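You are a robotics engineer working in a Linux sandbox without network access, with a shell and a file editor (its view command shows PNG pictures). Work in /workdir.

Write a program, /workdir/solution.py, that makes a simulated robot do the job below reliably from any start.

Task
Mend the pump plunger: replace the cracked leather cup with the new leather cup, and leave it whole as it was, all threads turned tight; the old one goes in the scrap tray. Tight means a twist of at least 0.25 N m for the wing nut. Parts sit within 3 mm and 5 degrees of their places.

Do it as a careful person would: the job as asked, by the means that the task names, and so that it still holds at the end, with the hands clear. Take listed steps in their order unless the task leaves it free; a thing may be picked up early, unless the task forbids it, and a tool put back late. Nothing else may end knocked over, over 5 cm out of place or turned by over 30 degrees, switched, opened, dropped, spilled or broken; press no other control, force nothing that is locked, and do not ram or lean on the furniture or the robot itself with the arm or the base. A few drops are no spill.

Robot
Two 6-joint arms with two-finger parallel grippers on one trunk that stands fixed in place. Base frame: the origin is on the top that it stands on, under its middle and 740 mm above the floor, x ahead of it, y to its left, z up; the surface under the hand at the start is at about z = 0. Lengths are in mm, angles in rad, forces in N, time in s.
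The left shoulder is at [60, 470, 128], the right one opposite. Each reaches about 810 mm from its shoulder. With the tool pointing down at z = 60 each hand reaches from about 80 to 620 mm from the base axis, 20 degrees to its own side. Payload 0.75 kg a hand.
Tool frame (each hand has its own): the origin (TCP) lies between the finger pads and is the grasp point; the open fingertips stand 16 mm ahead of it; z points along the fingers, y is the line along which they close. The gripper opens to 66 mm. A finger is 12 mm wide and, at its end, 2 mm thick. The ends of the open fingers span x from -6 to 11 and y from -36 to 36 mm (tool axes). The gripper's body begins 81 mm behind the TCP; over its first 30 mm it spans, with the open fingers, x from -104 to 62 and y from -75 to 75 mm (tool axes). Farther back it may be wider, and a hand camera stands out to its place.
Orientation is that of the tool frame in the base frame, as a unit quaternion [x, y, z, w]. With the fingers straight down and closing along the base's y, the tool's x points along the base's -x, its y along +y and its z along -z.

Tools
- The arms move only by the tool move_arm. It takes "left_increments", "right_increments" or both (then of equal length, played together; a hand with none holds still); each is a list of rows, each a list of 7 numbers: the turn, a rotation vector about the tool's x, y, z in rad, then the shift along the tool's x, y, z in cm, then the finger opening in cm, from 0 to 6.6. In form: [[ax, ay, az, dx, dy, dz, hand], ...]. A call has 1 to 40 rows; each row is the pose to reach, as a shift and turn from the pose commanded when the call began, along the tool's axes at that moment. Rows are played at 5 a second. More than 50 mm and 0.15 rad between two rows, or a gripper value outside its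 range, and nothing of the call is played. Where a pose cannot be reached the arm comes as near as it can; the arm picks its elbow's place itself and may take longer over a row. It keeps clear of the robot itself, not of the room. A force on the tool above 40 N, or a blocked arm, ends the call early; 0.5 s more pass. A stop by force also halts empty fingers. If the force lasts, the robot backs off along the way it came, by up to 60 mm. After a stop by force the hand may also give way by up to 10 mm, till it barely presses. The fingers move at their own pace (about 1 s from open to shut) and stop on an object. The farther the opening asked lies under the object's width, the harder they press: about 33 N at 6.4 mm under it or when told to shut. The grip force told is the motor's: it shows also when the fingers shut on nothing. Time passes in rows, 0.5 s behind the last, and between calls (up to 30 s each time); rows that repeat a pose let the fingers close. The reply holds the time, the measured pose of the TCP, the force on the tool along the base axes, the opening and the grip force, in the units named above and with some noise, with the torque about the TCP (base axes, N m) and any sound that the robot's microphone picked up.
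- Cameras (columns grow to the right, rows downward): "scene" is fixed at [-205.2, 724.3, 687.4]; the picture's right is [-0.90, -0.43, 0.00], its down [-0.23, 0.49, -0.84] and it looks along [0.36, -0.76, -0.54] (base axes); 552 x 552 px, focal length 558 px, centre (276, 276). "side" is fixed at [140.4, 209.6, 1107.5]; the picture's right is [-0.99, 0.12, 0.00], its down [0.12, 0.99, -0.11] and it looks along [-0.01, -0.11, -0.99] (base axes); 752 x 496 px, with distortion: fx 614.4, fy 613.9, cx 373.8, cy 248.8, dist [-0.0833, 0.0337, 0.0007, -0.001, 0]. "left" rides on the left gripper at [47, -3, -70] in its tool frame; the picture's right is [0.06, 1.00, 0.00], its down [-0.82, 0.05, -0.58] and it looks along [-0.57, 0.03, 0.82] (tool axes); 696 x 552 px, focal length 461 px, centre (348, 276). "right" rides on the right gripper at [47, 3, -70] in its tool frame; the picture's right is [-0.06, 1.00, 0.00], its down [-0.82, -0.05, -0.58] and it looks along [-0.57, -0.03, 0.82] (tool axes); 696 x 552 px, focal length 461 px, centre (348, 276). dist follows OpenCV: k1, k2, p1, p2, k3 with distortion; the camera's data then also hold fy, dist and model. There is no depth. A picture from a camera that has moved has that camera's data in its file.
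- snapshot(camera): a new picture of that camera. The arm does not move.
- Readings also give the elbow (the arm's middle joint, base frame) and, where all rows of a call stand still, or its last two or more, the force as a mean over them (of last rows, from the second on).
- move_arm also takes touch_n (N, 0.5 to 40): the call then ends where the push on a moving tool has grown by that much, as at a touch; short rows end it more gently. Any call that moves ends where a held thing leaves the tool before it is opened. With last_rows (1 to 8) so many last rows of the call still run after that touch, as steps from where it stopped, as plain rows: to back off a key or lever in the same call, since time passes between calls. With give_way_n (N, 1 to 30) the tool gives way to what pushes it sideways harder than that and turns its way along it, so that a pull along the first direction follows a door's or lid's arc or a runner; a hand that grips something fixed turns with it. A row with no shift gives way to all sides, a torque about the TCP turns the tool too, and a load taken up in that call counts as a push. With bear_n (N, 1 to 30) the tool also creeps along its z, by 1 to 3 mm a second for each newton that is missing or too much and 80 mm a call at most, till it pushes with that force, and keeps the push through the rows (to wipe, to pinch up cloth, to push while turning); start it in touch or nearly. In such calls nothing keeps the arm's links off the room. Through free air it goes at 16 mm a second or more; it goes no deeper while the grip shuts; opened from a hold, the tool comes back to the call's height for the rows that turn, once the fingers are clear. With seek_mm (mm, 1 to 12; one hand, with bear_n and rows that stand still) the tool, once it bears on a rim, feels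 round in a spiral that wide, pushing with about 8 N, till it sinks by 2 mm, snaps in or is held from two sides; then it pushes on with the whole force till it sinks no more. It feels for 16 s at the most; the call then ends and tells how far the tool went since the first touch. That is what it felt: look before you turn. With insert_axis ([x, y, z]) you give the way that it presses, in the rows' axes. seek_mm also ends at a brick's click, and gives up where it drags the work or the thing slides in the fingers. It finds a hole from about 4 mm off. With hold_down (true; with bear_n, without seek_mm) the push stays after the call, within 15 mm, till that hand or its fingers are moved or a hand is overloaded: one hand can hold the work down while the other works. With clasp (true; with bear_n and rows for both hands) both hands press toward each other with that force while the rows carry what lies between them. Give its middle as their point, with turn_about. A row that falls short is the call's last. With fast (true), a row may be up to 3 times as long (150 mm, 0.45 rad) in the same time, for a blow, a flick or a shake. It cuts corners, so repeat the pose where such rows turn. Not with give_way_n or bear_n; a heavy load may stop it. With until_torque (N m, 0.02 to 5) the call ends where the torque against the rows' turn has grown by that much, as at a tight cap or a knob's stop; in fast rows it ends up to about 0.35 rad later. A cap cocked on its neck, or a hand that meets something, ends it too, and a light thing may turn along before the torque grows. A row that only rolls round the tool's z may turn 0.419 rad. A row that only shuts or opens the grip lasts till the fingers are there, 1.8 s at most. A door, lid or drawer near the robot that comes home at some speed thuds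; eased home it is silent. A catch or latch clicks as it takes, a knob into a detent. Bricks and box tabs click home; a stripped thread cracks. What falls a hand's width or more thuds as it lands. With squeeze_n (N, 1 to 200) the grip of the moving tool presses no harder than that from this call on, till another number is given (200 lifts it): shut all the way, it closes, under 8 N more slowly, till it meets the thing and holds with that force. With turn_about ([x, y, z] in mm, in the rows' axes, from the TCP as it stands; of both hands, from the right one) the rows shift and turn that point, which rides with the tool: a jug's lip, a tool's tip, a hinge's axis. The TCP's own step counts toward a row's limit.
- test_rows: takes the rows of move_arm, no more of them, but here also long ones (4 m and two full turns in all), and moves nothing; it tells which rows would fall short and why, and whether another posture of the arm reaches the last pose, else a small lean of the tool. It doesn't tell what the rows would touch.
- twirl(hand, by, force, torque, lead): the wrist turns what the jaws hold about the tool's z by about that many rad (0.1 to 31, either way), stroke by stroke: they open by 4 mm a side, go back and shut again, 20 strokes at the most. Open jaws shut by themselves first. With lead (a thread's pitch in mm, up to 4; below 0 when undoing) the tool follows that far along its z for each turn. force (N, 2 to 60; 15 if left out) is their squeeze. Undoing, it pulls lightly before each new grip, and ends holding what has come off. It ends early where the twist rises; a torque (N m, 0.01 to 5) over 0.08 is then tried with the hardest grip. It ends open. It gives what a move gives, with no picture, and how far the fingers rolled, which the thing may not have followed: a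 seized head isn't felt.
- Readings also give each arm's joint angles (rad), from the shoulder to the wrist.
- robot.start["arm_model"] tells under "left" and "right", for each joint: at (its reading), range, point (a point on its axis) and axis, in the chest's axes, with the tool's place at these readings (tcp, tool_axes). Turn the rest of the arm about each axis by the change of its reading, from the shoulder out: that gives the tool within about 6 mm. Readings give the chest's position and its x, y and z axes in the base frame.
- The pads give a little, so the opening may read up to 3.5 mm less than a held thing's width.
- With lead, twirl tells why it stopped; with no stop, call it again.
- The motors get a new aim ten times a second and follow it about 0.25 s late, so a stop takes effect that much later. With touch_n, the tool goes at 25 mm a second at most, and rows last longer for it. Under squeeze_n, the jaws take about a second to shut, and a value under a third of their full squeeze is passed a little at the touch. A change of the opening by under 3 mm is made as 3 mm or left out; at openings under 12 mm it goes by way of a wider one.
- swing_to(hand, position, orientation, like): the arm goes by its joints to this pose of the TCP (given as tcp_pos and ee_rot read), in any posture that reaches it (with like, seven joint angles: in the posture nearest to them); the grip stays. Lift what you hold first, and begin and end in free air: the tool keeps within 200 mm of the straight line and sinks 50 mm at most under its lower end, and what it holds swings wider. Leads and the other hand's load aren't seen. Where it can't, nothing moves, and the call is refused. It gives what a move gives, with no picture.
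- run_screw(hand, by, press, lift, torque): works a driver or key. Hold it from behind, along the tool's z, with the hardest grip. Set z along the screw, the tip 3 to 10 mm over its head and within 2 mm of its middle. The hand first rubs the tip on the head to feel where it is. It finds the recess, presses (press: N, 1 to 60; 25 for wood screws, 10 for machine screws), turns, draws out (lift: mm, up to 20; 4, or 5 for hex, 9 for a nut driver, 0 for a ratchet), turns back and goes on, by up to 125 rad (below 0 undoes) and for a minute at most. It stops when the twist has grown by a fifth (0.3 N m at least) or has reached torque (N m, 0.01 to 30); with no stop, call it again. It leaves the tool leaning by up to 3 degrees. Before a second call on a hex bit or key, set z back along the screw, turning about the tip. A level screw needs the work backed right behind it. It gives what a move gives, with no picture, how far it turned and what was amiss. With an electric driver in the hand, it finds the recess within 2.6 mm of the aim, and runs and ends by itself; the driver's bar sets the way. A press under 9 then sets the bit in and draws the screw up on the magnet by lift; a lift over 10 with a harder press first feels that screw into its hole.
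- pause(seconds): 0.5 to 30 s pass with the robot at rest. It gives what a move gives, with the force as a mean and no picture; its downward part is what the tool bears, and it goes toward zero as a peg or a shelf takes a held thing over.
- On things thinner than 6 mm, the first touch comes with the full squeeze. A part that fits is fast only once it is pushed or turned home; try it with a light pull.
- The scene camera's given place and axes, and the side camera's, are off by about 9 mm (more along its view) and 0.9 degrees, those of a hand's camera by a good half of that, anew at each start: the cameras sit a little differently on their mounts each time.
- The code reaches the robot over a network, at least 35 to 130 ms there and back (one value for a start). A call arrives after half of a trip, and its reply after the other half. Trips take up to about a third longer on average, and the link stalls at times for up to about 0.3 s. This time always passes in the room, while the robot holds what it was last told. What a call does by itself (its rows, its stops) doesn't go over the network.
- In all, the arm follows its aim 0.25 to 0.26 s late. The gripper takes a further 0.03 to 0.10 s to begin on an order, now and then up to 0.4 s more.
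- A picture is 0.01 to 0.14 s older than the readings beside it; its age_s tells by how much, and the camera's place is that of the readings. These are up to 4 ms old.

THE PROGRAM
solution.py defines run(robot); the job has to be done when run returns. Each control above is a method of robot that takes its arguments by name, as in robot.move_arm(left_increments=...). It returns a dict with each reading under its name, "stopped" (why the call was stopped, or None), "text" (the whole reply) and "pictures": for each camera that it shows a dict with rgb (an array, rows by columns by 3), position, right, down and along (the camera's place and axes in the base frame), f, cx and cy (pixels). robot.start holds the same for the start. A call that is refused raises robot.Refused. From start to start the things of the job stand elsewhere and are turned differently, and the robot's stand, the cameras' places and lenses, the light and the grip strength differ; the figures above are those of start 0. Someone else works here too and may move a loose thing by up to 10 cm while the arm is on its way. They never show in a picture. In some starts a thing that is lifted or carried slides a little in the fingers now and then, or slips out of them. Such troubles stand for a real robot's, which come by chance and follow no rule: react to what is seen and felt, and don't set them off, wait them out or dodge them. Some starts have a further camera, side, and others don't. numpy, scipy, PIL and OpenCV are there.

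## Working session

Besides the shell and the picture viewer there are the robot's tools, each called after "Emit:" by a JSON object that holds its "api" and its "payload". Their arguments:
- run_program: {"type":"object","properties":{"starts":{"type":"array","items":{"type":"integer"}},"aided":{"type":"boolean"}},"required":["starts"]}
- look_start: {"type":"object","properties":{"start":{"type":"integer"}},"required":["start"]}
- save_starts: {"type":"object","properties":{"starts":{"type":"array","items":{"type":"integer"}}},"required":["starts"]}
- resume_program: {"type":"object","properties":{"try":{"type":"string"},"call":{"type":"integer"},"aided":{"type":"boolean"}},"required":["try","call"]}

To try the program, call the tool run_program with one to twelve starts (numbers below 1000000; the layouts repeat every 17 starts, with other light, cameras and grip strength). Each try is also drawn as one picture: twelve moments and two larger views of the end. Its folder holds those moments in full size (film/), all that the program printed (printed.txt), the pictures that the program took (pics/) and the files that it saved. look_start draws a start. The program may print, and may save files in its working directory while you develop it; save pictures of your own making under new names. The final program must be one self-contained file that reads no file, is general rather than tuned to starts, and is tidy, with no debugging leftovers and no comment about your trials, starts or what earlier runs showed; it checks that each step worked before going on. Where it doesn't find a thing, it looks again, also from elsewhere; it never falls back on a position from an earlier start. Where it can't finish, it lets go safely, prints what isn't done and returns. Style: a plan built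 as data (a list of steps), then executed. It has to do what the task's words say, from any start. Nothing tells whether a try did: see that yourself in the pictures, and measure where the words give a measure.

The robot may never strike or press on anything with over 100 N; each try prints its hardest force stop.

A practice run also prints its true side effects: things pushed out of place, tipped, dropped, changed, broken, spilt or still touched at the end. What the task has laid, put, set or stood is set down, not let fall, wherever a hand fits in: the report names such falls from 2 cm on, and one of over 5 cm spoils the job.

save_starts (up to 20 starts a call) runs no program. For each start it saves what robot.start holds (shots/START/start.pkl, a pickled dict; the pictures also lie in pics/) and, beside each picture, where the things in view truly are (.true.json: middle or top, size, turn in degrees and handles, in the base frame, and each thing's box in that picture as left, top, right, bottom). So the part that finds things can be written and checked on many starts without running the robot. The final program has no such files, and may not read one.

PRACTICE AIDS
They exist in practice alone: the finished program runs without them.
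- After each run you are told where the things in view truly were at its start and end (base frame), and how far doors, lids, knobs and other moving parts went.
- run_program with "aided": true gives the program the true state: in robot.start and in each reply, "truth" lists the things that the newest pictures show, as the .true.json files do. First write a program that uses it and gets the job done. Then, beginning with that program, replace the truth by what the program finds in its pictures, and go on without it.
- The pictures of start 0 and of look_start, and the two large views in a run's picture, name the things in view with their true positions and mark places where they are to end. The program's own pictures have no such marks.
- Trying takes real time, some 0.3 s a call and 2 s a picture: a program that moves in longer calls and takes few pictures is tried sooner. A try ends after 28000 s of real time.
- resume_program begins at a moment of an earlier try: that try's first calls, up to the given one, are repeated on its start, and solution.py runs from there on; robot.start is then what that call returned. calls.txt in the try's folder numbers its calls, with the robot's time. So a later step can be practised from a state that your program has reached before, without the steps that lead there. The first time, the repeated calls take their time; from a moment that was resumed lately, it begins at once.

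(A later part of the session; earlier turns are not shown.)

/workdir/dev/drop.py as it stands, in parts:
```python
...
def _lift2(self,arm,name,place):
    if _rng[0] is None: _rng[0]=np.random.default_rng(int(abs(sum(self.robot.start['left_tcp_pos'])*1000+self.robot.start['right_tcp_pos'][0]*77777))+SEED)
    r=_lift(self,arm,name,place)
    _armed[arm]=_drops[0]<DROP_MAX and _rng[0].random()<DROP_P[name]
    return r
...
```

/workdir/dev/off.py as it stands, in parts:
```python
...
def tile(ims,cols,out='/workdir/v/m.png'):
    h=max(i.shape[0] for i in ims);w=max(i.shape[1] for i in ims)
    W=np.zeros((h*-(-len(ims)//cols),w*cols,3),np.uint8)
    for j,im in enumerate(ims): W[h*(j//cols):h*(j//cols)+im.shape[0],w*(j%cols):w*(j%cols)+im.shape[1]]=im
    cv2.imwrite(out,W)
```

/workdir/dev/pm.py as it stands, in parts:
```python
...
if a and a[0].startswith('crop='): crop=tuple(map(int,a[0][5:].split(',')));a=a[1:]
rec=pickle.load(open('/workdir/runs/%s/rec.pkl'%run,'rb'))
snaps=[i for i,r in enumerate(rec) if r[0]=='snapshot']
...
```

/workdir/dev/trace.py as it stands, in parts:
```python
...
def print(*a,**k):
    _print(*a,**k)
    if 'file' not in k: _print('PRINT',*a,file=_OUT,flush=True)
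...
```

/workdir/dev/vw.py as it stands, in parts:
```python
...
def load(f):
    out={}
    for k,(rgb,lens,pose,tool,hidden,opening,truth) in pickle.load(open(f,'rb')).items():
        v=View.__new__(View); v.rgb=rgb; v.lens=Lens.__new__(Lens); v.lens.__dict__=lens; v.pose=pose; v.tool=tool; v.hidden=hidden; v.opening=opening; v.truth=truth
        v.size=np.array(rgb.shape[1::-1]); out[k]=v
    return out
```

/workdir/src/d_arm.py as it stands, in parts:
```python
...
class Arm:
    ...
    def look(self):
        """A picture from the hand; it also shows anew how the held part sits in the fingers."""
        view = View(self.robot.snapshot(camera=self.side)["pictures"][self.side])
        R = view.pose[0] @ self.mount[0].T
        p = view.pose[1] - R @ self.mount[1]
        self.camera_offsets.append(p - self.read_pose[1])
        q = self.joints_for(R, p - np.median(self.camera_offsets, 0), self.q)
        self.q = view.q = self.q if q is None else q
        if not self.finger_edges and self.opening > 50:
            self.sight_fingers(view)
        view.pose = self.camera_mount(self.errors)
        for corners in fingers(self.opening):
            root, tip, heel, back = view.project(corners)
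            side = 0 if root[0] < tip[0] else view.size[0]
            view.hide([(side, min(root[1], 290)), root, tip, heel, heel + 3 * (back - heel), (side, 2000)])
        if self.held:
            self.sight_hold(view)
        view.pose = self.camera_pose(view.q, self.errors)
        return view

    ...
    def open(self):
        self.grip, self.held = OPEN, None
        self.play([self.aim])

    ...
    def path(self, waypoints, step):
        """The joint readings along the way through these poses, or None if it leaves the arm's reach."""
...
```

Emit:
{"api": "run_program", "payload": {"starts": [17,18,19,20,21,22,23,24], "aided": true}}

```text
start 17: the program ran to its end; ended at 504 s after 226 calls; force stops 0; side effects: none; picture: runs/026_start17/film.png
truly, at the start (base frame, mm): new leather cup middle [84.0, 110.0, 9.0], turned 133.0 degrees; follower plate middle [184.0, 42.0, 130.0], turned 135.0 degrees; spacer collar middle [184.0, 42.0, 144.0], turned 135.0 degrees; wing nut middle [184.0, 42.0, 163.0], turned 135.0 degrees; cracked leather cup middle [184.0, 42.0, 113.0], turned 135.0 degrees; scrap top [294.0, -137.0, 4.0], turned 121.0 degrees; pump grease tin middle [240.0, -325.0, 35.0], turned 155.0 degrees; scrap tray middle [294.0, -137.0, 14.0], turned 121.0 degrees
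truly, at the end (base frame, mm): new leather cup middle [84.0, 110.0, 9.0], turned 133.0 degrees; follower plate middle [184.0, 42.0, 130.0], turned 135.0 degrees; spacer collar middle [184.0, 42.0, 144.0], turned 135.0 degrees; wing nut middle [184.0, 42.0, 173.0], turned -46.0 degrees; cracked leather cup middle [184.0, 42.0, 113.0], turned 135.0 degrees; scrap top [294.0, -137.0, 4.0], turned 121.0 degrees; pump grease tin middle [240.0, -325.0, 35.0], turned 155.0 degrees; pipe paste tin middle [71.0, -210.0, 25.0], turned 157.0 degrees; scrap tray middle [294.0, -137.0, 14.0], turned 121.0 degrees
Trying to lay the wing nut aside: the wing nut left the fingers.
Trying to lay the wing nut aside: the wing nut now lies better for the other arm.
Trying to lay the wing nut aside: the left arm fell short of its aim.
Trying to lay the wing nut aside: there is no room for the left hand at [ 94. 360.  37.].
Trying to lay the wing nut aside: the wing nut now lies better for the other arm.
Trying to lay the wing nut aside: the wing nut now lies better for the other arm.
Trying to lay the wing nut aside: the wing nut now lies better for the other arm.
Trying to lay the wing nut aside: the wing nut now lies better for the other arm.
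Trying to lay the wing nut aside: the wing nut now lies better for the other arm.
Trying to lay the wing nut aside: there is no room for the right hand at [196.  -3.  15.].
Not done: lay the wing nut aside; lay the collar aside; lay the follower plate aside; put the cracked cup in the scrap tray; fit the new cup; fit the follower plate; fit the collar; start the wing nut on its thread; run the wing nut down; tighten the wing nut; draw the hands back.

start 18: the program ran to its end; ended at 514 s after 255 calls; force stops 2, the hardest at 40 N; side effects: none; picture: runs/026_start18/film.png
truly, at the start (base frame, mm): new leather cup middle [100.0, 168.0, 9.0], turned -19.0 degrees; follower plate middle [184.0, -28.0, 130.0], turned 135.0 degrees; spacer collar middle [184.0, -28.0, 144.0], turned 135.0 degrees; wing nut middle [184.0, -28.0, 163.0], turned 135.0 degrees; cracked leather cup middle [184.0, -28.0, 113.0], turned 135.0 degrees; scrap top [365.0, -41.0, 4.0], turned 142.0 degrees; scrap tray middle [365.0, -41.0, 14.0], turned 142.0 degrees; pipe paste tin middle [71.0, -283.0, 25.0], turned 155.0 degrees; pump grease tin middle [240.0, -396.0, 35.0], turned 155.0 degrees
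truly, at the end (base frame, mm): new leather cup middle [100.0, 168.0, 9.0], turned -19.0 degrees; follower plate middle [184.0, -28.0, 130.0], turned 135.0 degrees; spacer collar middle [183.0, -29.0, 144.0], turned 132.0 degrees; wing nut middle [255.0, -144.0, 13.0], turned -87.0 degrees; cracked leather cup middle [184.0, -28.0, 113.0], turned 135.0 degrees; scrap top [365.0, -41.0, 4.0], turned 142.0 degrees; pump grease tin middle [240.0, -396.0, 35.0], turned 155.0 degrees; pipe paste tin middle [71.0, -283.0, 25.0], turned 155.0 degrees; scrap tray middle [365.0, -41.0, 14.0], turned 142.0 degrees
Trying to lay the collar aside: the collar left the fingers.
Trying to lay the collar aside: the right arm fell short of its aim.
Trying to lay the collar aside: the right arm fell short of its aim.
Trying to lay the collar aside: the right arm met something (stopped in row 21 (right hand): the force on the tool passed its limit at 40 N (the readings are from after the stop); the commanded pose is now the measured one).
Trying to lay the collar aside: there is no room for the right hand at [ -26. -140.   17.].
Trying to lay the collar aside: the right arm met something (stopped in row 21 (right hand): the force on the tool passed its limit at 40 N (the readings are from after the stop); the commanded pose is now the measured one).
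Trying to lay the collar aside: the collar now lies better for the other arm.
Trying to lay the collar aside: the left arm cannot reach [ 95. -67.  62.].
Trying to lay the collar aside: the right arm fell short of its aim.
Trying to lay the collar aside: it found no way there; nothing moved.
Not done: lay the collar aside; lay the follower plate aside; put the cracked cup in the scrap tray; fit the new cup; fit the follower plate; fit the collar; start the wing nut on its thread; run the wing nut down; tighten the wing nut; draw the hands back.

start 19: the program ran to its end; ended at 319 s after 186 calls; force stops 0; side effects: none; picture: runs/026_start19/film.png
truly, at the start (base frame, mm): new leather cup middle [105.0, 339.0, 9.0], turned -173.0 degrees; follower plate middle [160.0, 100.0, 130.0], turned 90.0 degrees; spacer collar middle [160.0, 100.0, 144.0], turned 90.0 degrees; wing nut middle [160.0, 100.0, 163.0], turned 90.0 degrees; cracked leather cup middle [160.0, 100.0, 113.0], turned 90.0 degrees; scrap top [206.0, -122.0, 4.0], turned 53.0 degrees
truly, at the end (base frame, mm): new leather cup middle [105.0, 339.0, 9.0], turned -173.0 degrees; follower plate middle [160.0, 100.0, 130.0], turned 90.0 degrees; spacer collar middle [160.0, 100.0, 144.0], turned 90.0 degrees; wing nut middle [163.0, 302.0, 10.0], turned -35.0 degrees; cracked leather cup middle [160.0, 100.0, 113.0], turned 90.0 degrees; scrap top [206.0, -122.0, 4.0], turned 53.0 degrees
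Trying to lay the wing nut aside: the wing nut left the fingers.
Trying to lay the wing nut aside: the wing nut left the fingers.
Trying to lay the wing nut aside: the wing nut left the fingers.
Trying to lay the wing nut aside: the left arm fell short of its aim.
Trying to lay the wing nut aside: the left arm fell short of its aim.
Trying to lay the wing nut aside: the left arm fell short of its aim.
Trying to lay the wing nut aside: the left arm fell short of its aim.
Trying to lay the wing nut aside: the left arm fell short of its aim.
Trying to lay the wing nut aside: the left arm fell short of its aim.
Trying to lay the wing nut aside: the left arm fell short of its aim.
Not done: lay the wing nut aside; lay the collar aside; lay the follower plate aside; put the cracked cup in the scrap tray; fit the new cup; fit the follower plate; fit the collar; start the wing nut on its thread; run the wing nut down; tighten the wing nut; draw the hands back.

start 20: the program ran to its end; ended at 717 s after 447 calls; force stops 0; side effects: none; picture: runs/026_start20/film.png
truly, at the start (base frame, mm): new leather cup middle [144.0, 72.0, 9.0], turned 70.0 degrees; follower plate middle [170.0, 184.0, 130.0], turned -135.0 degrees; spacer collar middle [170.0, 184.0, 144.0], turned -135.0 degrees; wing nut middle [170.0, 184.0, 163.0], turned -135.0 degrees; cracked leather cup middle [170.0, 184.0, 113.0], turned -135.0 degrees; scrap top [268.0, 295.0, 4.0], turned -136.0 degrees; scrap tray middle [268.0, 295.0, 14.0], turned -136.0 degrees; pump grease tin middle [537.0, 240.0, 35.0], turned -115.0 degrees; leaflet middle [201.0, -118.0, 133.0], turned -140.0 degrees
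truly, at the end (base frame, mm): new leather cup middle [170.0, 185.0, 113.0], turned 140.0 degrees; follower plate middle [169.0, 184.0, 130.0], turned -135.0 degrees; spacer collar middle [169.0, 185.0, 144.0], turned 0.0 degrees; wing nut middle [170.0, 184.0, 163.0], turned 24.0 degrees; cracked leather cup middle [270.0, 295.0, 13.0], turned -136.0 degrees; scrap top [268.0, 295.0, 4.0], turned -136.0 degrees; scrap tray middle [268.0, 295.0, 14.0], turned -136.0 degrees; pipe paste tin middle [424.0, 71.0, 25.0], turned -115.0 degrees; pump grease tin middle [537.0, 240.0, 35.0], turned -115.0 degrees; leaflet middle [201.0, -118.0, 133.0], turned -140.0 degrees
Trying to lay the collar aside: the collar left the fingers.
Trying to lay the collar aside: the collar left the fingers.
Trying to lay the collar aside: the collar left the fingers.
Trying to lay the collar aside: the collar left the fingers.
Trying to lay the collar aside: the collar left the fingers.
Trying to tighten the wing nut: the twist reached only 0.29 N m.
The wing nut is tightened with 0.56 N m.
The plunger is mended.

start 21: the program ran to its end; ended at 669 s after 403 calls; force stops 0; side effects: none; picture: runs/026_start21/film.png
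truly, at the start (base frame, mm): new leather cup middle [95.0, 64.0, 9.0], turned -125.0 degrees; follower plate middle [184.0, -28.0, 130.0], turned 135.0 degrees; spacer collar middle [184.0, -28.0, 144.0], turned 135.0 degrees; wing nut middle [184.0, -28.0, 163.0], turned 135.0 degrees; cracked leather cup middle [184.0, -28.0, 113.0], turned 135.0 degrees; scrap top [343.0, -11.0, 4.0], turned 104.0 degrees; scrap tray middle [343.0, -11.0, 14.0], turned 104.0 degrees; pipe paste tin middle [71.0, -283.0, 25.0], turned 155.0 degrees; pump grease tin middle [240.0, -396.0, 35.0], turned 155.0 degrees
truly, at the end (base frame, mm): new leather cup middle [184.0, -28.0, 113.0], turned -120.0 degrees; follower plate middle [184.0, -28.0, 130.0], turned 137.0 degrees; spacer collar middle [184.0, -29.0, 144.0], turned 142.0 degrees; wing nut middle [184.0, -28.0, 163.0], turned -57.0 degrees; cracked leather cup middle [340.0, -9.0, 13.0], turned 105.0 degrees; scrap top [343.0, -11.0, 4.0], turned 104.0 degrees; pump grease tin middle [241.0, -397.0, 35.0], turned 154.0 degrees; pipe paste tin middle [71.0, -283.0, 25.0], turned 155.0 degrees; scrap tray middle [343.0, -11.0, 14.0], turned 104.0 degrees
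Trying to lay the wing nut aside: the wing nut left the fingers.
Trying to lay the wing nut aside: the wing nut left the fingers.
Trying to lay the wing nut aside: the wing nut left the fingers.
Trying to lay the wing nut aside: the wing nut left the fingers.
The wing nut is tightened with 0.51 N m.
The plunger is mended.

start 22: the program ran to its end; ended at 1931 s after 989 calls; force stops 0; side effects: pl worn was dropped, not set down; picture: runs/026_start22/film.png
truly, at the start (base frame, mm): new leather cup middle [253.0, -188.0, 9.0], turned 72.0 degrees; follower plate middle [219.0, -64.0, 130.0], turned 135.0 degrees; spacer collar middle [219.0, -64.0, 144.0], turned 135.0 degrees; wing nut middle [219.0, -64.0, 163.0], turned 135.0 degrees; cracked leather cup middle [219.0, -64.0, 113.0], turned 135.0 degrees; scrap top [387.0, -88.0, 4.0], turned 165.0 degrees; pump grease tin middle [276.0, -431.0, 35.0], turned 155.0 degrees; pipe paste tin middle [106.0, -318.0, 25.0], turned 155.0 degrees; scrap tray middle [387.0, -88.0, 14.0], turned 165.0 degrees
truly, at the end (base frame, mm): new leather cup middle [253.0, -188.0, 9.0], turned 72.0 degrees; follower plate middle [415.0, -247.0, 8.0], turned 88.0 degrees; spacer collar middle [125.0, -220.0, 6.0], turned 97.0 degrees; wing nut middle [115.0, -2.0, 13.0], turned -33.0 degrees; cracked leather cup middle [150.0, 20.0, 9.0], turned -78.0 degrees; scrap top [387.0, -88.0, 4.0], turned 165.0 degrees; pump grease tin middle [276.0, -431.0, 35.0], turned 155.0 degrees; pipe paste tin middle [106.0, -318.0, 25.0], turned 155.0 degrees; scrap tray middle [387.0, -88.0, 14.0], turned 165.0 degrees
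Trying to lay the collar aside: the collar left the fingers.
Trying to lay the follower plate aside: the follower plate left the fingers.
Trying to lay the follower plate aside: the follower plate left the fingers.
Trying to put the cracked cup in the scrap tray: the cracked cup left the fingers.
Trying to put the cracked cup in the scrap tray: the cracked cup left the fingers.
Trying to put the cracked cup in the scrap tray: the cracked cup is nowhere to be seen.
Trying to put the cracked cup in the scrap tray: the cracked cup is nowhere to be seen.
Trying to put the cracked cup in the scrap tray: the cracked cup is nowhere to be seen.
Trying to put the cracked cup in the scrap tray: the cracked cup is nowhere to be seen.
Trying to put the cracked cup in the scrap tray: the cracked cup is nowhere to be seen.
Trying to put the cracked cup in the scrap tray: the cracked cup is nowhere to be seen.
Trying to put the cracked cup in the scrap tray: the cracked cup is nowhere to be seen.
Trying to put the cracked cup in the scrap tray: the cracked cup is nowhere to be seen.
Not done: put the cracked cup in the scrap tray; fit the new cup; fit the follower plate; fit the collar; start the wing nut on its thread; run the wing nut down; tighten the wing nut; draw the hands back.

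start 23: the program ran to its end; ended at 454 s after 256 calls; force stops 0; side effects: pl nut was dropped, not set down; pl plate was dropped, not set down; picture: runs/026_start23/film.png
truly, at the start (base frame, mm): new leather cup middle [134.0, 239.0, 9.0], turned -130.0 degrees; follower plate middle [160.0, 100.0, 130.0], turned 90.0 degrees; spacer collar middle [160.0, 100.0, 144.0], turned 90.0 degrees; wing nut middle [160.0, 100.0, 163.0], turned 90.0 degrees; cracked leather cup middle [160.0, 100.0, 113.0], turned 90.0 degrees; scrap top [263.0, -130.0, 4.0], turned 52.0 degrees
truly, at the end (base frame, mm): new leather cup middle [134.0, 239.0, 9.0], turned -130.0 degrees; follower plate middle [313.0, 43.0, 8.0], turned 98.0 degrees; spacer collar middle [233.0, 289.0, 6.0], turned 82.0 degrees; wing nut middle [311.0, 185.0, 13.0], turned 154.0 degrees; cracked leather cup middle [153.0, -38.0, 9.0], turned 83.0 degrees; scrap top [263.0, -130.0, 4.0], turned 52.0 degrees; scrap tray middle [263.0, -130.0, 14.0], turned 52.0 degrees; pump grease tin middle [-60.0, -200.0, 35.0], turned 110.0 degrees; pipe paste tin middle [-100.0, 0.0, 25.0], turned 110.0 degrees
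Trying to lay the wing nut aside: the wing nut left the fingers.
Trying to lay the wing nut aside: the wing nut left the fingers.
Trying to lay the collar aside: the collar left the fingers.
Trying to lay the follower plate aside: the follower plate left the fingers.
Trying to put the cracked cup in the scrap tray: the right arm has no way to [147. -57. 325.].
Trying to put the cracked cup in the scrap tray: the right arm has no way to [132. -55. 325.].
Trying to put the cracked cup in the scrap tray: the right arm has no way to [132. -55. 325.].
Trying to put the cracked cup in the scrap tray: the right arm has no way to [132. -55. 325.].
Trying to put the cracked cup in the scrap tray: the right arm has no way to [132. -55. 325.].
Trying to put the cracked cup in the scrap tray: the right arm has no way to [132. -55. 325.].
Trying to put the cracked cup in the scrap tray: the right arm has no way to [132. -55. 325.].
Trying to put the cracked cup in the scrap tray: the right arm has no way to [132. -55. 325.].
Trying to put the cracked cup in the scrap tray: the right arm has no way to [132. -55. 325.].
Trying to put the cracked cup in the scrap tray: the right arm has no way to [132. -55. 325.].
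Trying to draw the hands back: the right arm has no way to [ 230. -300.  325.].
Trying to draw the hands back: the right arm has no way to [ 230. -300.  325.].
Not done: put the cracked cup in the scrap tray; fit the new cup; fit the follower plate; fit the collar; start the wing nut on its thread; run the wing nut down; tighten the wing nut; draw the hands back.

start 24: the program ran to its end; ended at 669 s after 308 calls; force stops 0; side effects: none; picture: runs/026_start24/film.png
truly, at the start (base frame, mm): new leather cup middle [101.0, 184.0, 9.0], turned -39.0 degrees; follower plate middle [184.0, -28.0, 130.0], turned 135.0 degrees; spacer collar middle [184.0, -28.0, 144.0], turned 135.0 degrees; wing nut middle [184.0, -28.0, 163.0], turned 135.0 degrees; cracked leather cup middle [184.0, -28.0, 113.0], turned 135.0 degrees; scrap top [345.0, -232.0, 4.0], turned 113.0 degrees; scrap tray middle [345.0, -232.0, 14.0], turned 113.0 degrees; pipe paste tin middle [71.0, -283.0, 25.0], turned 155.0 degrees; pump grease tin middle [240.0, -396.0, 35.0], turned 155.0 degrees
truly, at the end (base frame, mm): 
Trying to lay the wing nut aside: the wing nut left the fingers.
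Trying to lay the wing nut aside: the wing nut left the fingers.
Trying to lay the wing nut aside: the wing nut is not where it seemed to be.
Trying to lay the wing nut aside: the left arm fell short of its aim.
Trying to lay the wing nut aside: the wing nut now lies better for the other arm.
Trying to lay the wing nut aside: the wing nut now lies better for the other arm.
Trying to lay the wing nut aside: the left arm fell short of its aim.
Trying to lay the wing nut aside: there is no room for the right hand at [227. -36.  15.].
Trying to lay the wing nut aside: there is no room for the right hand at [227. -36.  15.].
Trying to lay the wing nut aside: the left arm fell short of its aim.
Not done: lay the wing nut aside; lay the collar aside; lay the follower plate aside; put the cracked cup in the scrap tray; fit the new cup; fit the follower plate; fit the collar; start the wing nut on its thread; run the wing nut down; tighten the wing nut; draw the hands back.
```

```bash
cd /workdir && cat > dev/lg2.sh <<'E'
#!/bin/bash
# from the first drop on
awk '/DROP|left the tool/{f=1} f' /workdir/runs/$1/out.txt | grep -v " spin \| regrip \| park \|  route [lr]\|  cal\| able \| face \| parking \| reach_for_hub\| recover \| scan \|^PRINT" | sed 's/\[view, view, view, view\]/V5/; s/ move_arm t=[0-9.]* / /; s/out of reach, approached as far as the arm can: row [0-9]*//' | cut -c1-${2:-190}
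E
chmod +x dev/lg2.sh; dev/lg2.sh 026_start17 | head -30; echo; dev/lg2.sh 026_start19 | tail -32
```

```text
#76 DROP wing nut row 2 at [185.  97. 221.] rod+ [  8.  60. 221.]
#75-76 set_down [L, [290. 150.   0.]] TROUBLE the wing nut left the fingers
#87-87 spot [wing nut, V5, [176.57 121.84   0.  ], 250] -> None   TRUE [184.0, 42.0] z160.0 yaw -46.0 tilt 0
#87-87 spot [wing nut, V5, [200.   0.   0.], 750] -> Fit([  72.2 -201.9   -0.1] yaw 118 tilt 0.0 sh 0.53)   TRUE [184.0, 42.0] z160.0 yaw -46.0 tilt 0
#95 hover Pose([  72.2 -201.9   18.4] yaw 275 lean 0.00) rank 0 gap 16
#96-96 spot [wing nut, [view], [  72.18 -201.91   -0.08], 120] -> None   TRUE [184.0, 42.0] z160.0 yaw -46.0 tilt 0
#107-107 spot [wing nut, V5, [176.57 121.84   0.  ], 250] -> Fit([ 99.7 358.9  17.1] yaw -153 tilt 137.1 sh 0.54)   TRUE [184.0, 42.0] z160.0 yaw -46.0 tilt 0
#108 left hand  (row 37: the arm would meet the robot's body; short by 19.0 mm and 0.035 rad)
#119-119 spot [wing nut, V5, [176.57 121.84   0.  ], 250] -> Fit([100.2 359.6  17.2] yaw -163 tilt 137.3 sh 0.56)   TRUE [184.0, 42.0] z160.0 yaw -46.0 tilt 0
#129-129 spot [wing nut, V5, [176.57 121.84   0.  ], 250] -> Fit([181.9 -80.9  17.1] yaw -87 tilt 136.3 sh 0.53)   TRUE [184.0, 42.0] z160.0 yaw -46.0 tilt 0
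#130 hover Pose([181.9 -80.9  35.6] yaw 116 lean 0.00) rank 0 gap 4
#131-131 spot [wing nut, [view], [181.9  -80.87  17.06], 120] -> None   TRUE [184.0, 42.0] z160.0 yaw -46.0 tilt 0
#141-141 spot [wing nut, V5, [176.57 121.84   0.  ], 250] -> Fit([182.2 -81.9  17.1] yaw -87 tilt 135.0 sh 0.53)   TRUE [184.0, 42.0] z160.0 yaw -46.0 tilt 0
#142 hover Pose([163.  -83.3  15.6] yaw 4 lean -0.60) rank 0 gap -12
#143-143 spot [wing nut, [view], [182.2  -81.95  17.08], 120] -> None   TRUE [184.0, 42.0] z160.0 yaw -46.0 tilt 0
#153-153 spot [wing nut, V5, [176.57 121.84   0.  ], 250] -> Fit([223.7 -92.5  13.7] yaw -90 tilt 109.4 sh 0.51)   TRUE [184.0, 42.0] z160.0 yaw -46.0 tilt 0
#155 hover Pose([199.  -89.   17.3] yaw 172 lean 0.60) rank 0 gap -1
#156-156 spot [wing nut, [view], [223.73 -92.54  13.66], 120] -> None   TRUE [184.0, 42.0] z160.0 yaw -46.0 tilt 0
#167-167 spot [wing nut, V5, [176.57 121.84   0.  ], 250] -> None   TRUE [184.0, 42.0] z160.0 yaw -46.0 tilt 0
#167-167 spot [wing nut, V5, [200.   0.   0.], 750] -> None   TRUE [184.0, 42.0] z160.0 yaw -46.0 tilt 0
#169-169 spot [wing nut, [view, view], [176.57 121.84   0.  ], 250] -> Fit([257.   73.6  13.7] yaw -57 tilt 100.9 sh 0.63)   TRUE [184.0, 42.0] z160.0 yaw -46.0 tilt 0
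#170 hover Pose([242.7  65.7  16.1] yaw -151 lean -0.30) rank 0 gap -10
#171-171 spot [wing nut, [view], [257.03  73.63  13.72], 120] -> None   TRUE [184.0, 42.0] z160.0 yaw -46.0 tilt 0
#181-181 spot [wing nut, V5, [176.57 121.84   0.  ], 250] -> Fit([211.8 -97.1  17.1] yaw 151 tilt 118.0 sh 0.53)   TRUE [184.0, 42.0] z160.0 yaw -46.0 tilt 0
#183 hover Pose([220.9 -79.5  16.1] yaw -117 lean -0.30) rank 0 gap 1
#184-184 spot [wing nut, [view], [211.83 -97.11  17.07], 120] -> None   TRUE [184.0, 42.0] z160.0 yaw -46.0 tilt 0
#195-195 spot [wing nut, V5, [176.57 121.84   0.  ], 250] -> None   TRUE [184.0, 42.0] z160.0 yaw -46.0 tilt 0
#195-195 spot [wing nut, V5, [200.   0.   0.], 750] -> Fit([  72.2 -199.6    0.1] yaw 118 tilt 0.0 sh 0.52)   TRUE [184.0, 42.0] z160.0 yaw -46.0 tilt 0
#197 hover Pose([  72.2 -199.6   18.6] yaw 276 lean 0.00) rank 0 gap 15
#198-198 spot [wing nut, [view], [  72.23 -199.65    0.07], 120] -> None   TRUE [184.0, 42.0] z160.0 yaw -46.0 tilt 0

#131-131 spot [wing nut, V5, [105.68 233.52   0.  ], 250] -> Fit([155.9 284.7  13.6] yaw 144 tilt 100.7 sh 0.81)   TRUE [163.0, 302.0] z-10.0 yaw -35.0 tilt 100
#132 hover Pose([169.5 305.2  15.6] yaw -124 lean -0.60) rank 0 gap -5
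#133-133 spot [wing nut, [view], [155.86 284.71  13.56], 120] -> Fit([159.  286.6  13.9] yaw 145 tilt 100.8 sh 0.61)   TRUE [163.0, 302.0] z-10.0 yaw -35.0 tilt 100
#140 left hand  (row 2: the arm would meet the robot's body; short by 5.0 mm and 0.0 rad)
#133-140 reach_down [L, Pose([172.2 307.4  15.6] yaw -123 lean -0.60)] TROUBLE the left arm fell short of its aim
#143 hover Pose([172.2 307.4  15.6] yaw -123 lean -0.60) rank 0 gap -4
#144-144 spot [wing nut, [view], [158.96 286.62  13.92], 120] -> Fit([158.9 286.8  13.6] yaw 144 tilt 100.9 sh 0.64)   TRUE [163.0, 302.0] z-10.0 yaw -35.0 tilt 100
#148 left hand  (row 2: the arm would meet the robot's body; short by 6.0 mm and 0.0 rad)
#144-148 reach_down [L, Pose([172.3 307.5  15.6] yaw -123 lean -0.60)] TROUBLE the left arm fell short of its aim
#151 hover Pose([172.3 307.5  15.6] yaw -123 lean -0.60) rank 0 gap -4
#152-152 spot [wing nut, [view], [158.9  286.85  13.63], 120] -> Fit([159.  287.   14.9] yaw 144 tilt 100.8 sh 0.62)   TRUE [163.0, 302.0] z-10.0 yaw -35.0 tilt 100
#154 left hand  (row 2: the arm would meet the robot's body; short by 6.0 mm and 0.0 rad)
#152-154 reach_down [L, Pose([172.4 307.6  15.6] yaw -123 lean -0.60)] TROUBLE the left arm fell short of its aim
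#157 hover Pose([172.4 307.6  15.6] yaw -123 lean -0.60) rank 0 gap -4
#158-158 spot [wing nut, [view], [159.02 286.97  14.88], 120] -> Fit([158.9 287.   13.6] yaw 145 tilt 100.9 sh 0.60)   TRUE [163.0, 302.0] z-10.0 yaw -35.0 tilt 100
#162 left hand  (row 2: the arm would meet the robot's body; short by 4.0 mm and 0.0 rad)
#158-162 reach_down [L, Pose([172.2 307.7  15.6] yaw -123 lean -0.60)] TROUBLE the left arm fell short of its aim
#165 hover Pose([172.2 307.7  15.6] yaw -123 lean -0.60) rank 0 gap -4
#166-166 spot [wing nut, [view], [158.93 287.05  13.58], 120] -> Fit([158.8 286.9  15. ] yaw 144 tilt 100.6 sh 0.61)   TRUE [163.0, 302.0] z-10.0 yaw -35.0 tilt 100
#169 left hand  (row 2: the arm would meet the robot's body; short by 4.0 mm and 0.0 rad)
#166-169 reach_down [L, Pose([172.2 307.5  15.6] yaw -123 lean -0.60)] TROUBLE the left arm fell short of its aim
#172 hover Pose([172.2 307.5  15.6] yaw -123 lean -0.60) rank 0 gap -4
#173-173 spot [wing nut, [view], [158.81 286.91  15.02], 120] -> Fit([158.9 286.9  14.9] yaw 144 tilt 100.2 sh 0.64)   TRUE [163.0, 302.0] z-10.0 yaw -35.0 tilt 100
#177 left hand  (row 2: the arm would meet the robot's body; short by 5.0 mm and 0.0 rad)
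#173-177 reach_down [L, Pose([172.2 307.6  15.6] yaw -123 lean -0.60)] TROUBLE the left arm fell short of its aim
#180 hover Pose([172.2 307.6  15.6] yaw -123 lean -0.60) rank 0 gap -4
#181-181 spot [wing nut, [view], [158.89 286.92  14.91], 120] -> Fit([158.8 287.1  13.9] yaw 144 tilt 100.4 sh 0.60)   TRUE [163.0, 302.0] z-10.0 yaw -35.0 tilt 100
#183 left hand  (row 2: the arm would meet the robot's body; short by 5.0 mm and 0.0 rad)
#181-183 reach_down [L, Pose([172.1 307.8  15.6] yaw -123 lean -0.60)] TROUBLE the left arm fell short of its aim
=== #183 get the hands free t=311.1
=== #185 set down what is held t=313.3
=== #185 draw the hands back t=313.3
```

```bash
cd /workdir && dev/lg2.sh 026_start18 170 | head -24; echo; dev/lg2.sh 026_start22 170| grep -A12 "DROP cracked" | head -40; echo; dev/lg2.sh 026_start23 170| grep -A16 "cracked cup in" | head -24; echo; dev/lg2.sh 026_start24 170 | head -22
```

```text
#93 DROP collar row 2 at [190. -88. 222.] rod+ [  0. -65. 222.]
#92-93 set_down [R, [ 190. -220.    0.]] TROUBLE the collar left the fingers
#104-104 spot [collar, V5, [187.97 -98.96   0.  ], 250] -> Fit([  86.6 -308.3   12.8] yaw 79 tilt 92.3 sh 0.87)   TRUE [183.0, -29.0] z138.0 yaw 132.0 tilt 0
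#105 right hand  (row 20: the arm would meet the robot's body; short by 14.0 mm and 0.035 rad)
#116-116 spot [collar, V5, [187.97 -98.96   0.  ], 250] -> Fit([  86.7 -308.    12.7] yaw 80 tilt 92.2 sh 0.84)   TRUE [183.0, -29.0] z138.0 yaw 132.0 tilt 0
#118 right hand  (row 2: the arm would meet the robot's body; short by 13.0 mm and 0.035 rad)
#129-129 spot [collar, V5, [187.97 -98.96   0.  ], 250] -> Fit([  -7.  -128.8   12.7] yaw 53 tilt 109.5 sh 0.79)   TRUE [183.0, -29.0] z138.0 yaw 132.0 tilt 0
#130 stopped in row 21 (right hand): the force on the tool passed its limit at 40 N (the readings are from after the stop); the commanded pose is now the measured one
#140-140 spot [collar, V5, [187.97 -98.96   0.  ], 250] -> Fit([ -26.8 -137.3   12.9] yaw 22 tilt 98.0 sh 0.78)   TRUE [183.0, -29.0] z138.0 yaw 132.0 tilt 0
#150-150 spot [collar, V5, [187.97 -98.96   0.  ], 250] -> Fit([ -53.9 -176.3   12.7] yaw 48 tilt 98.9 sh 0.56)   TRUE [183.0, -29.0] z138.0 yaw 132.0 tilt 0
#151 stopped in row 21 (right hand): the force on the tool passed its limit at 40 N (the readings are from after the stop); the commanded pose is now the measured one
#161-161 spot [collar, V5, [187.97 -98.96   0.  ], 250] -> Fit([ 153.7 -116.3   12.7] yaw -44 tilt 82.1 sh 0.60)   TRUE [183.0, -29.0] z138.0 yaw 132.0 tilt 0
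#162 hover Pose([ 145.  -125.5   17.3] yaw -134 lean 0.60) rank 0 gap -12
#163-163 spot [collar, [view], [ 153.68 -116.33   12.7 ], 120] -> None   TRUE [183.0, -29.0] z138.0 yaw 132.0 tilt 0
#173-173 spot [collar, V5, [187.97 -98.96   0.  ], 250] -> Fit([  55.3 -280.4   12.8] yaw -136 tilt 89.8 sh 0.83)   TRUE [183.0, -29.0] z138.0 yaw 132.0 tilt 0
#174 hover Pose([  47.2 -272.1   15.6] yaw -46 lean -0.60) rank 0 gap 14
#175-175 spot [collar, [view], [  55.29 -280.36   12.81], 120] -> None   TRUE [183.0, -29.0] z138.0 yaw 132.0 tilt 0
#185-185 spot [collar, V5, [187.97 -98.96   0.  ], 250] -> Fit([ 99.4 -63.   12.8] yaw -44 tilt 82.4 sh 0.61)   TRUE [183.0, -29.0] z138.0 yaw 132.0 tilt 0
#186 hover Pose([ 90.6 -72.   17.3] yaw -135 lean 0.60) rank 0 gap -12
#187-187 spot [collar, [view], [ 99.44 -63.01  12.81], 120] -> None   TRUE [183.0, -29.0] z138.0 yaw 132.0 tilt 0
#197-197 spot [collar, V5, [187.97 -98.96   0.  ], 250] -> Fit([ 159.  -124.6   12.8] yaw -44 tilt 78.0 sh 0.60)   TRUE [183.0, -29.0] z138.0 yaw 132.0 tilt 0
#198 hover Pose([ 150.4 -133.7   17.3] yaw -134 lean 0.60) rank 0 gap -10
#199-199 spot [collar, [view], [ 159.02 -124.61   12.82], 120] -> None   TRUE [183.0, -29.0] z138.0 yaw 132.0 tilt 0
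#209-209 spot [collar, V5, [187.97 -98.96   0.  ], 250] -> Fit([  53.2 -283.2   12.8] yaw -133 tilt 87.7 sh 0.87)   TRUE [183.0, -29.0] z138.0 yaw 132.0 tilt 0

#220 DROP cracked cup row 4 at [249. -66. 322.] rod+ [ 26.  -2. 322.]
#231-231 spot [cracked cup, V5, [281.43 -73.27   0.  ], 250] -> None   TRUE [150.0, 20.0] z0.0 yaw -78.0 tilt 180
#231-231 spot [cracked cup, V5, [200.   0.   0.], 750] -> None   TRUE [150.0, 20.0] z0.0 yaw -78.0 tilt 180
#233-233 spot [cracked cup, [view, view], [281.43 -73.27   0.  ], 250] -> None   TRUE [150.0, 20.0] z0.0 yaw -78.0 tilt 180
#233-233 spot [cracked cup, [view, view], [200.   0.   0.], 750] -> None   TRUE [150.0, 20.0] z0.0 yaw -78.0 tilt 180
#243-243 spot [cracked cup, V5, [281.43 -73.27   0.  ], 250] -> None   TRUE [150.0, 20.0] z0.0 yaw -78.0 tilt 180
#243-243 spot [cracked cup, V5, [200.   0.   0.], 750] -> None   TRUE [150.0, 20.0] z0.0 yaw -78.0 tilt 180
#260-260 spot [cracked cup, V5, [281.43 -73.27   0.  ], 250] -> None   TRUE [150.0, 20.0] z0.0 yaw -78.0 tilt 180
#260-260 spot [cracked cup, V5, [200.   0.   0.], 750] -> None   TRUE [150.0, 20.0] z0.0 yaw -78.0 tilt 180
#271-271 spot [cracked cup, V5, [281.43 -73.27   0.  ], 250] -> None   TRUE [150.0, 20.0] z0.0 yaw -78.0 tilt 180
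#271-271 spot [cracked cup, V5, [200.   0.   0.], 750] -> None   TRUE [150.0, 20.0] z0.0 yaw -78.0 tilt 180
#281-281 spot [cracked cup, V5, [281.43 -73.27   0.  ], 250] -> None   TRUE [150.0, 20.0] z0.0 yaw -78.0 tilt 180
#281-281 spot [cracked cup, V5, [200.   0.   0.], 750] -> None   TRUE [150.0, 20.0] z0.0 yaw -78.0 tilt 180

=== #235 put the cracked cup in the scrap tray t=416.1
#237-242 reach_down [L, Pose([158.5  96.2 122.5] yaw 105 lean 0.00)] -> None rod+[ -0.1   0.7 121.7] roll 0.00 F[ 0. -4.  1.] Mz 0.03 op 65.8 
#242-243 grip [L, cracked cup] -> None rod+[ -0.2   1.9 121.6] roll -0.00 F[ 0. -2.  1.] Mz 0.04 op 55.6 
#243-244 lift [L, cracked cup, Fit([158.5  96.2 104. ] yaw 0 tilt 0.0 sh 0.00)] -> None rod+[ -0.6   1.9 210.7] roll -0.00 F[ 1. -1. -4.] Mz 0.03 op 55.6 Fit([-2.  -0.  1
#245 hover Pose([149.7 -38.1  17.6] yaw 100 lean -0.01) rank 0 gap 29
#246-246 sight_hold [view] -> None [149.5 -38.6  62.1] roll -0.00 F[ 0. -2.  2.] Mz -0.02 op 55.6 Fit([-2.5 -0.2 16.6] yaw 0 tilt 177.9 sh 0.78) TRUE [153.0, -37.0] z45.0
#251-251 spot [cracked cup, [view], [150. -40.   0.], 40] -> Fit([150.2 -42.1  -0.3] yaw -0 tilt 0.0 sh 0.95)   TRUE [153.0, -38.0] z0.0 yaw 83.0 tilt 0
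#244-251 set_down [L, [150. -40.   0.]] -> view [150.  -38.4  55.2] roll -0.01 F[-0. -1. -4.] Mz 0.02 op 65.6 
#256   route NONE right Pose([147.5 -57.1 325. ] yaw -94 lean 0.00)
#256   route NONE right Pose([132.2 -55.3 325. ] yaw -100 lean 0.00)
#256   route NONE right Pose([132.2 -55.3 325. ] yaw -100 lean 0.00)
#256   route NONE right Pose([132.2 -55.3 325. ] yaw -100 lean 0.00)
#256   route NONE right Pose([132.2 -55.3 325. ] yaw -100 lean 0.00)
#256   route NONE right Pose([132.2 -55.3 325. ] yaw -100 lean 0.00)
#256   route NONE right Pose([132.2 -55.3 325. ] yaw -100 lean 0.00)
#256   route NONE right Pose([132.2 -55.3 325. ] yaw -100 lean 0.00)
#256   route NONE right Pose([132.2 -55.3 325. ] yaw -100 lean 0.00)

#84 DROP wing nut row 9 at [303. -86. 195.] rod+ [121. -63. 195.]
#83-84 set_down [R, [300. -80.   0.]] TROUBLE the wing nut left the fingers
#95-95 spot [wing nut, V5, [300.26 -80.09   0.  ], 250] -> Fit([302.7 -76.4  13.6] yaw 80 tilt 96.5 sh 0.66)   TRUE [315.0, -88.0] z-10.0 yaw 82.0 tilt 100
#96 hover Pose([326.9 -81.6  15.6] yaw 168 lean -0.60) rank 0 gap 8
#97-97 spot [wing nut, [view], [302.65 -76.37  13.6 ], 120] -> Fit([302.5 -81.5  12.3] yaw 82 tilt 99.2 sh 0.60)   TRUE [315.0, -88.0] z-10.0 yaw 82.0 tilt 100
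#97-105 reach_down [R, Pose([327.  -83.9  15.6] yaw 174 lean -0.60)] -> None [327.2 -83.   15.8] roll -1.07 F[2. 2. 2.] Mz 0.06 op 66.0 
#105-106 grip [R, wing nut, [47, 57]] -> None [327.1 -83.   15.5] roll -1.07 F[-2. -2.  5.] Mz -0.03 op 52.2 
#106-107 lift [R, wing nut, Fit([302.5 -81.5  12.3] yaw 82 tilt 99.2 sh 0.60)] -> None [326.1 -83.3  57.1] roll -1.07 F[ 0.  0. -5.] Mz -0.03 op 52.0 Fit([18.5 -0.  16.5]
#108 DROP wing nut row 4 at [328. -87. 198.] rod+ [145. -65. 198.]
#107-108 set_down [R, [ 240. -120.    0.]] TROUBLE the wing nut left the fingers
#119-119 spot [wing nut, V5, [324.1  -82.54   0.  ], 250] -> Fit([292.   -3.1  -0.1] yaw 23 tilt 0.0 sh 0.57)   TRUE [314.0, -87.0] z32.0 yaw 82.0 tilt 98
#120 hover Pose([292.   -3.1  18.4] yaw 181 lean 0.00) rank 0 gap 10
#121-121 spot [wing nut, [view], [292.05  -3.08  -0.07], 120] -> None   TRUE [314.0, -87.0] z32.0 yaw 82.0 tilt 98
#131-131 spot [wing nut, V5, [324.1  -82.54   0.  ], 250] -> Fit([298.1  -8.1  13.4] yaw -116 tilt 90.4 sh 0.52)   TRUE [314.0, -87.0] z32.0 yaw 82.0 tilt 98
#133 hover Pose([280.5   0.2  15. ] yaw 155 lean 0.00) rank 0 gap 3
#134-134 spot [wing nut, [view], [298.06  -8.06  13.44], 120] -> None   TRUE [314.0, -87.0] z32.0 yaw 82.0 tilt 98
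#144-144 spot [wing nut, V5, [324.1  -82.54   0.  ], 250] -> None   TRUE [314.0, -87.0] z32.0 yaw 82.0 tilt 98
#144-144 spot [wing nut, V5, [200.   0.   0.], 750] -> Fit([  85.8 -278.3   -0.1] yaw 77 tilt 0.0 sh 0.52)   TRUE [314.0, -87.0] z32.0 yaw 82.0 tilt 98
#145 hover Pose([  85.8 -278.3   18.4] yaw 235 lean 0.00) rank 0 gap 28
#146-146 spot [wing nut, [view], [  85.84 -278.35   -0.08], 120] -> None   TRUE [314.0, -87.0] z32.0 yaw 82.0 tilt 98
#156-156 spot [wing nut, V5, [324.1  -82.54   0.  ], 250] -> None   TRUE [314.0, -87.0] z32.0 yaw 82.0 tilt 98
#156-156 spot [wing nut, V5, [200.   0.   0.], 750] -> Fit([  81.8 -278.9    0.3] yaw 112 tilt 0.0 sh 0.55)   TRUE [314.0, -87.0] z32.0 yaw 82.0 tilt 98
```

```bash
cd /workdir && grep -h "test_rows" runs/*/out.txt | cut -c1-330 | awk 'NR%40==1' | head -6;  grep -h "DROP" -A3 runs/026*/out.txt | grep "DROP\|spot" | cut -c1-60,95-200 | sed 's/, view//g' | head -60
```

```text
#76 DROP wing nut row 2 at [185.  97. 221.] rod+ [  8.  60. 
#93 DROP collar row 2 at [190. -88. 222.] rod+ [  0. -65. 22
#84 DROP wing nut row 8 at [245. 170. 226.] rod+ [ 87.  76. 
#102 DROP wing nut row 3 at [244. 221.  65.] rod+ [ 85. 126.
#120 DROP wing nut row 26 at [116. 240. 130.] rod+ [-42. 146
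#118 DROP collar row 15 at [  9. 250. 147.] rod+ [-169.   67
#143 DROP collar row 10 at [ 40. 249. 327.] rod+ [-138.   66
#163 DROP collar row 9 at [-42. 207. 132.] rod+ [-219.   24.
#183 DROP collar row 3 at [-37. 256. 130.] rod+ [-214.   72.
#78 DROP wing nut row 13 at [ 245. -144.  191.] rod+ [  70. 
#97 DROP wing nut row 21 at [ 203. -196.  224.] rod+ [  28. 
#118 DROP wing nut row 8 at [ 293. -211.  129.] rod+ [ 118. 
#142 DROP wing nut row 11 at [ 266. -225.  124.] rod+ [  91.
#102 DROP collar row 12 at [ 354. -230.  161.] rod+ [ 130. -
#145 DROP follower plate row 9 at [ 213. -290.  188.] rod+ [
#164 DROP follower plate row 2 at [ 214. -275.  131.] rod+ [
#220 DROP cracked cup row 4 at [249. -66. 322.] rod+ [ 26.  
#89 DROP wing nut row 19 at [317. 111. 222.] rod+ [159.  15.
#112 DROP wing nut row 7 at [274. 184. 135.] rod+ [116.  88.
#162 DROP collar row 5 at [150. 232. 223.] rod+ [ -9. 136. 2
#205 DROP follower plate row 23 at [-15. 192. 176.] rod+ [-1
#84 DROP wing nut row 9 at [303. -86. 195.] rod+ [121. -63. 
#108 DROP wing nut row 4 at [328. -87. 198.] rod+ [145. -65.
```

```bash
cd /workdir && python3 - <<'E'
import sys,pickle; sys.path.insert(0,'dev')
from off import *
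def pic(run,i,cam=None):
    rec=pickle.load(open('runs/%s/rec.pkl'%run,'rb')); out=[]
    for j in i:
        for k,p in rec[j][2].get('pictures',{}).items():
            im=np.ascontiguousarray(cv2.imdecode(p['rgb'],1)[...,::-1]); im=cv2.resize(im,None,fx=.62,fy=.62,interpolation=cv2.INTER_AREA); cv2.putText(im,'%s %d'%(run,j),(3,14),0,.5,(0,255,255),1); out.append(im)
    return out
tile(pic('026_start24',[111,113,115,117,119])+pic('026_start22',[223,225,227,229,231,232,233]),4)
rec=pickle.load(open('runs/026_start23/rec.pkl','rb'))
print([ (i,r[0],r[2].get('right_joint angles'),r[2].get('right_tcp_pos')) for i,r in enumerate(rec) if i>251])
E
tail -42 runs/026_start23/out.txt | head -24 | cut -c1-200; ls runs/026_start24/film
```

```text
[(252, 'move_arm', [0.0, -0.333, 0.0, 1.588, 0.0, 1.901, 0.0], [300.7, -470.0, 324.9]), (253, 'move_arm', [1.401, 0.325, 0.0, 0.834, -0.01, 2.011, -0.005], [132.8, -54.5, 313.8]), (254, 'snapshot', None, None), (255, 'move_arm', [1.222, 0.504, 0.0, 0.489, 0.005, 2.162, -0.625], [211.9, -50.6, 325.4]), (256, 'snapshot', None, None)]
PRINT Trying to put the cracked cup in the scrap tray: the right arm has no way to [132. -55. 325.].
#256-256 recover [] -> None  
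#256-256 able [[ 258.  -134.    22.5]] -> [R]  
#256-256 able [[150.21 -42.12  18.5 ]] -> [L, R]  
#256-256 park [L] -> None [226.7 300.5 328.5] roll 0.01 F[ 4. -2.  3.] Mz -0.05 op 65.6 
#256   route NONE right Pose([132.2 -55.3 325. ] yaw -100 lean 0.00)
#256-256 face [R, [158.53  96.22  30.  ], 0, 325.00] TROUBLE the right arm has no way to [132. -55. 325.]
PRINT Trying to put the cracked cup in the scrap tray: the right arm has no way to [132. -55. 325.].
#256-256 recover [] -> None  
#256-256 able [[ 258.  -134.    22.5]] -> [R]  
#256-256 able [[150.21 -42.12  18.5 ]] -> [L, R]  
#256-256 park [L] -> None [226.7 300.5 328.5] roll 0.01 F[ 4. -2.  3.] Mz -0.05 op 65.6 
#256   route NONE right Pose([132.2 -55.3 325. ] yaw -100 lean 0.00)
#256-256 face [R, [158.53  96.22  30.  ], 0, 325.00] TROUBLE the right arm has no way to [132. -55. 325.]
PRINT Trying to put the cracked cup in the scrap tray: the right arm has no way to [132. -55. 325.].
#256-256 recover [] -> None  
#256-256 able [[ 258.  -134.    22.5]] -> [R]  
#256-256 able [[150.21 -42.12  18.5 ]] -> [L, R]  
#256-256 park [L] -> None [226.7 300.5 328.5] roll 0.01 F[ 4. -2.  3.] Mz -0.05 op 65.6 
#256   route NONE right Pose([132.2 -55.3 325. ] yaw -100 lean 0.00)
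#256-256 face [R, [158.53  96.22  30.  ], 0, 325.00] TROUBLE the right arm has no way to [132. -55. 325.]
PRINT Trying to put the cracked cup in the scrap tray: the right arm has no way to [132. -55. 325.].
#256-256 recover [] -> None  
#256-256 able [[ 258.  -134.    22.5]] -> [R]  
00_0s.png
01_37s.png
02_62s.png
03_100s.png
04_127s.png
05_182s.png
06_244s.png
07_344s.png
08_411s.png
09_534s.png
10_608s.png
11_669s.png
```

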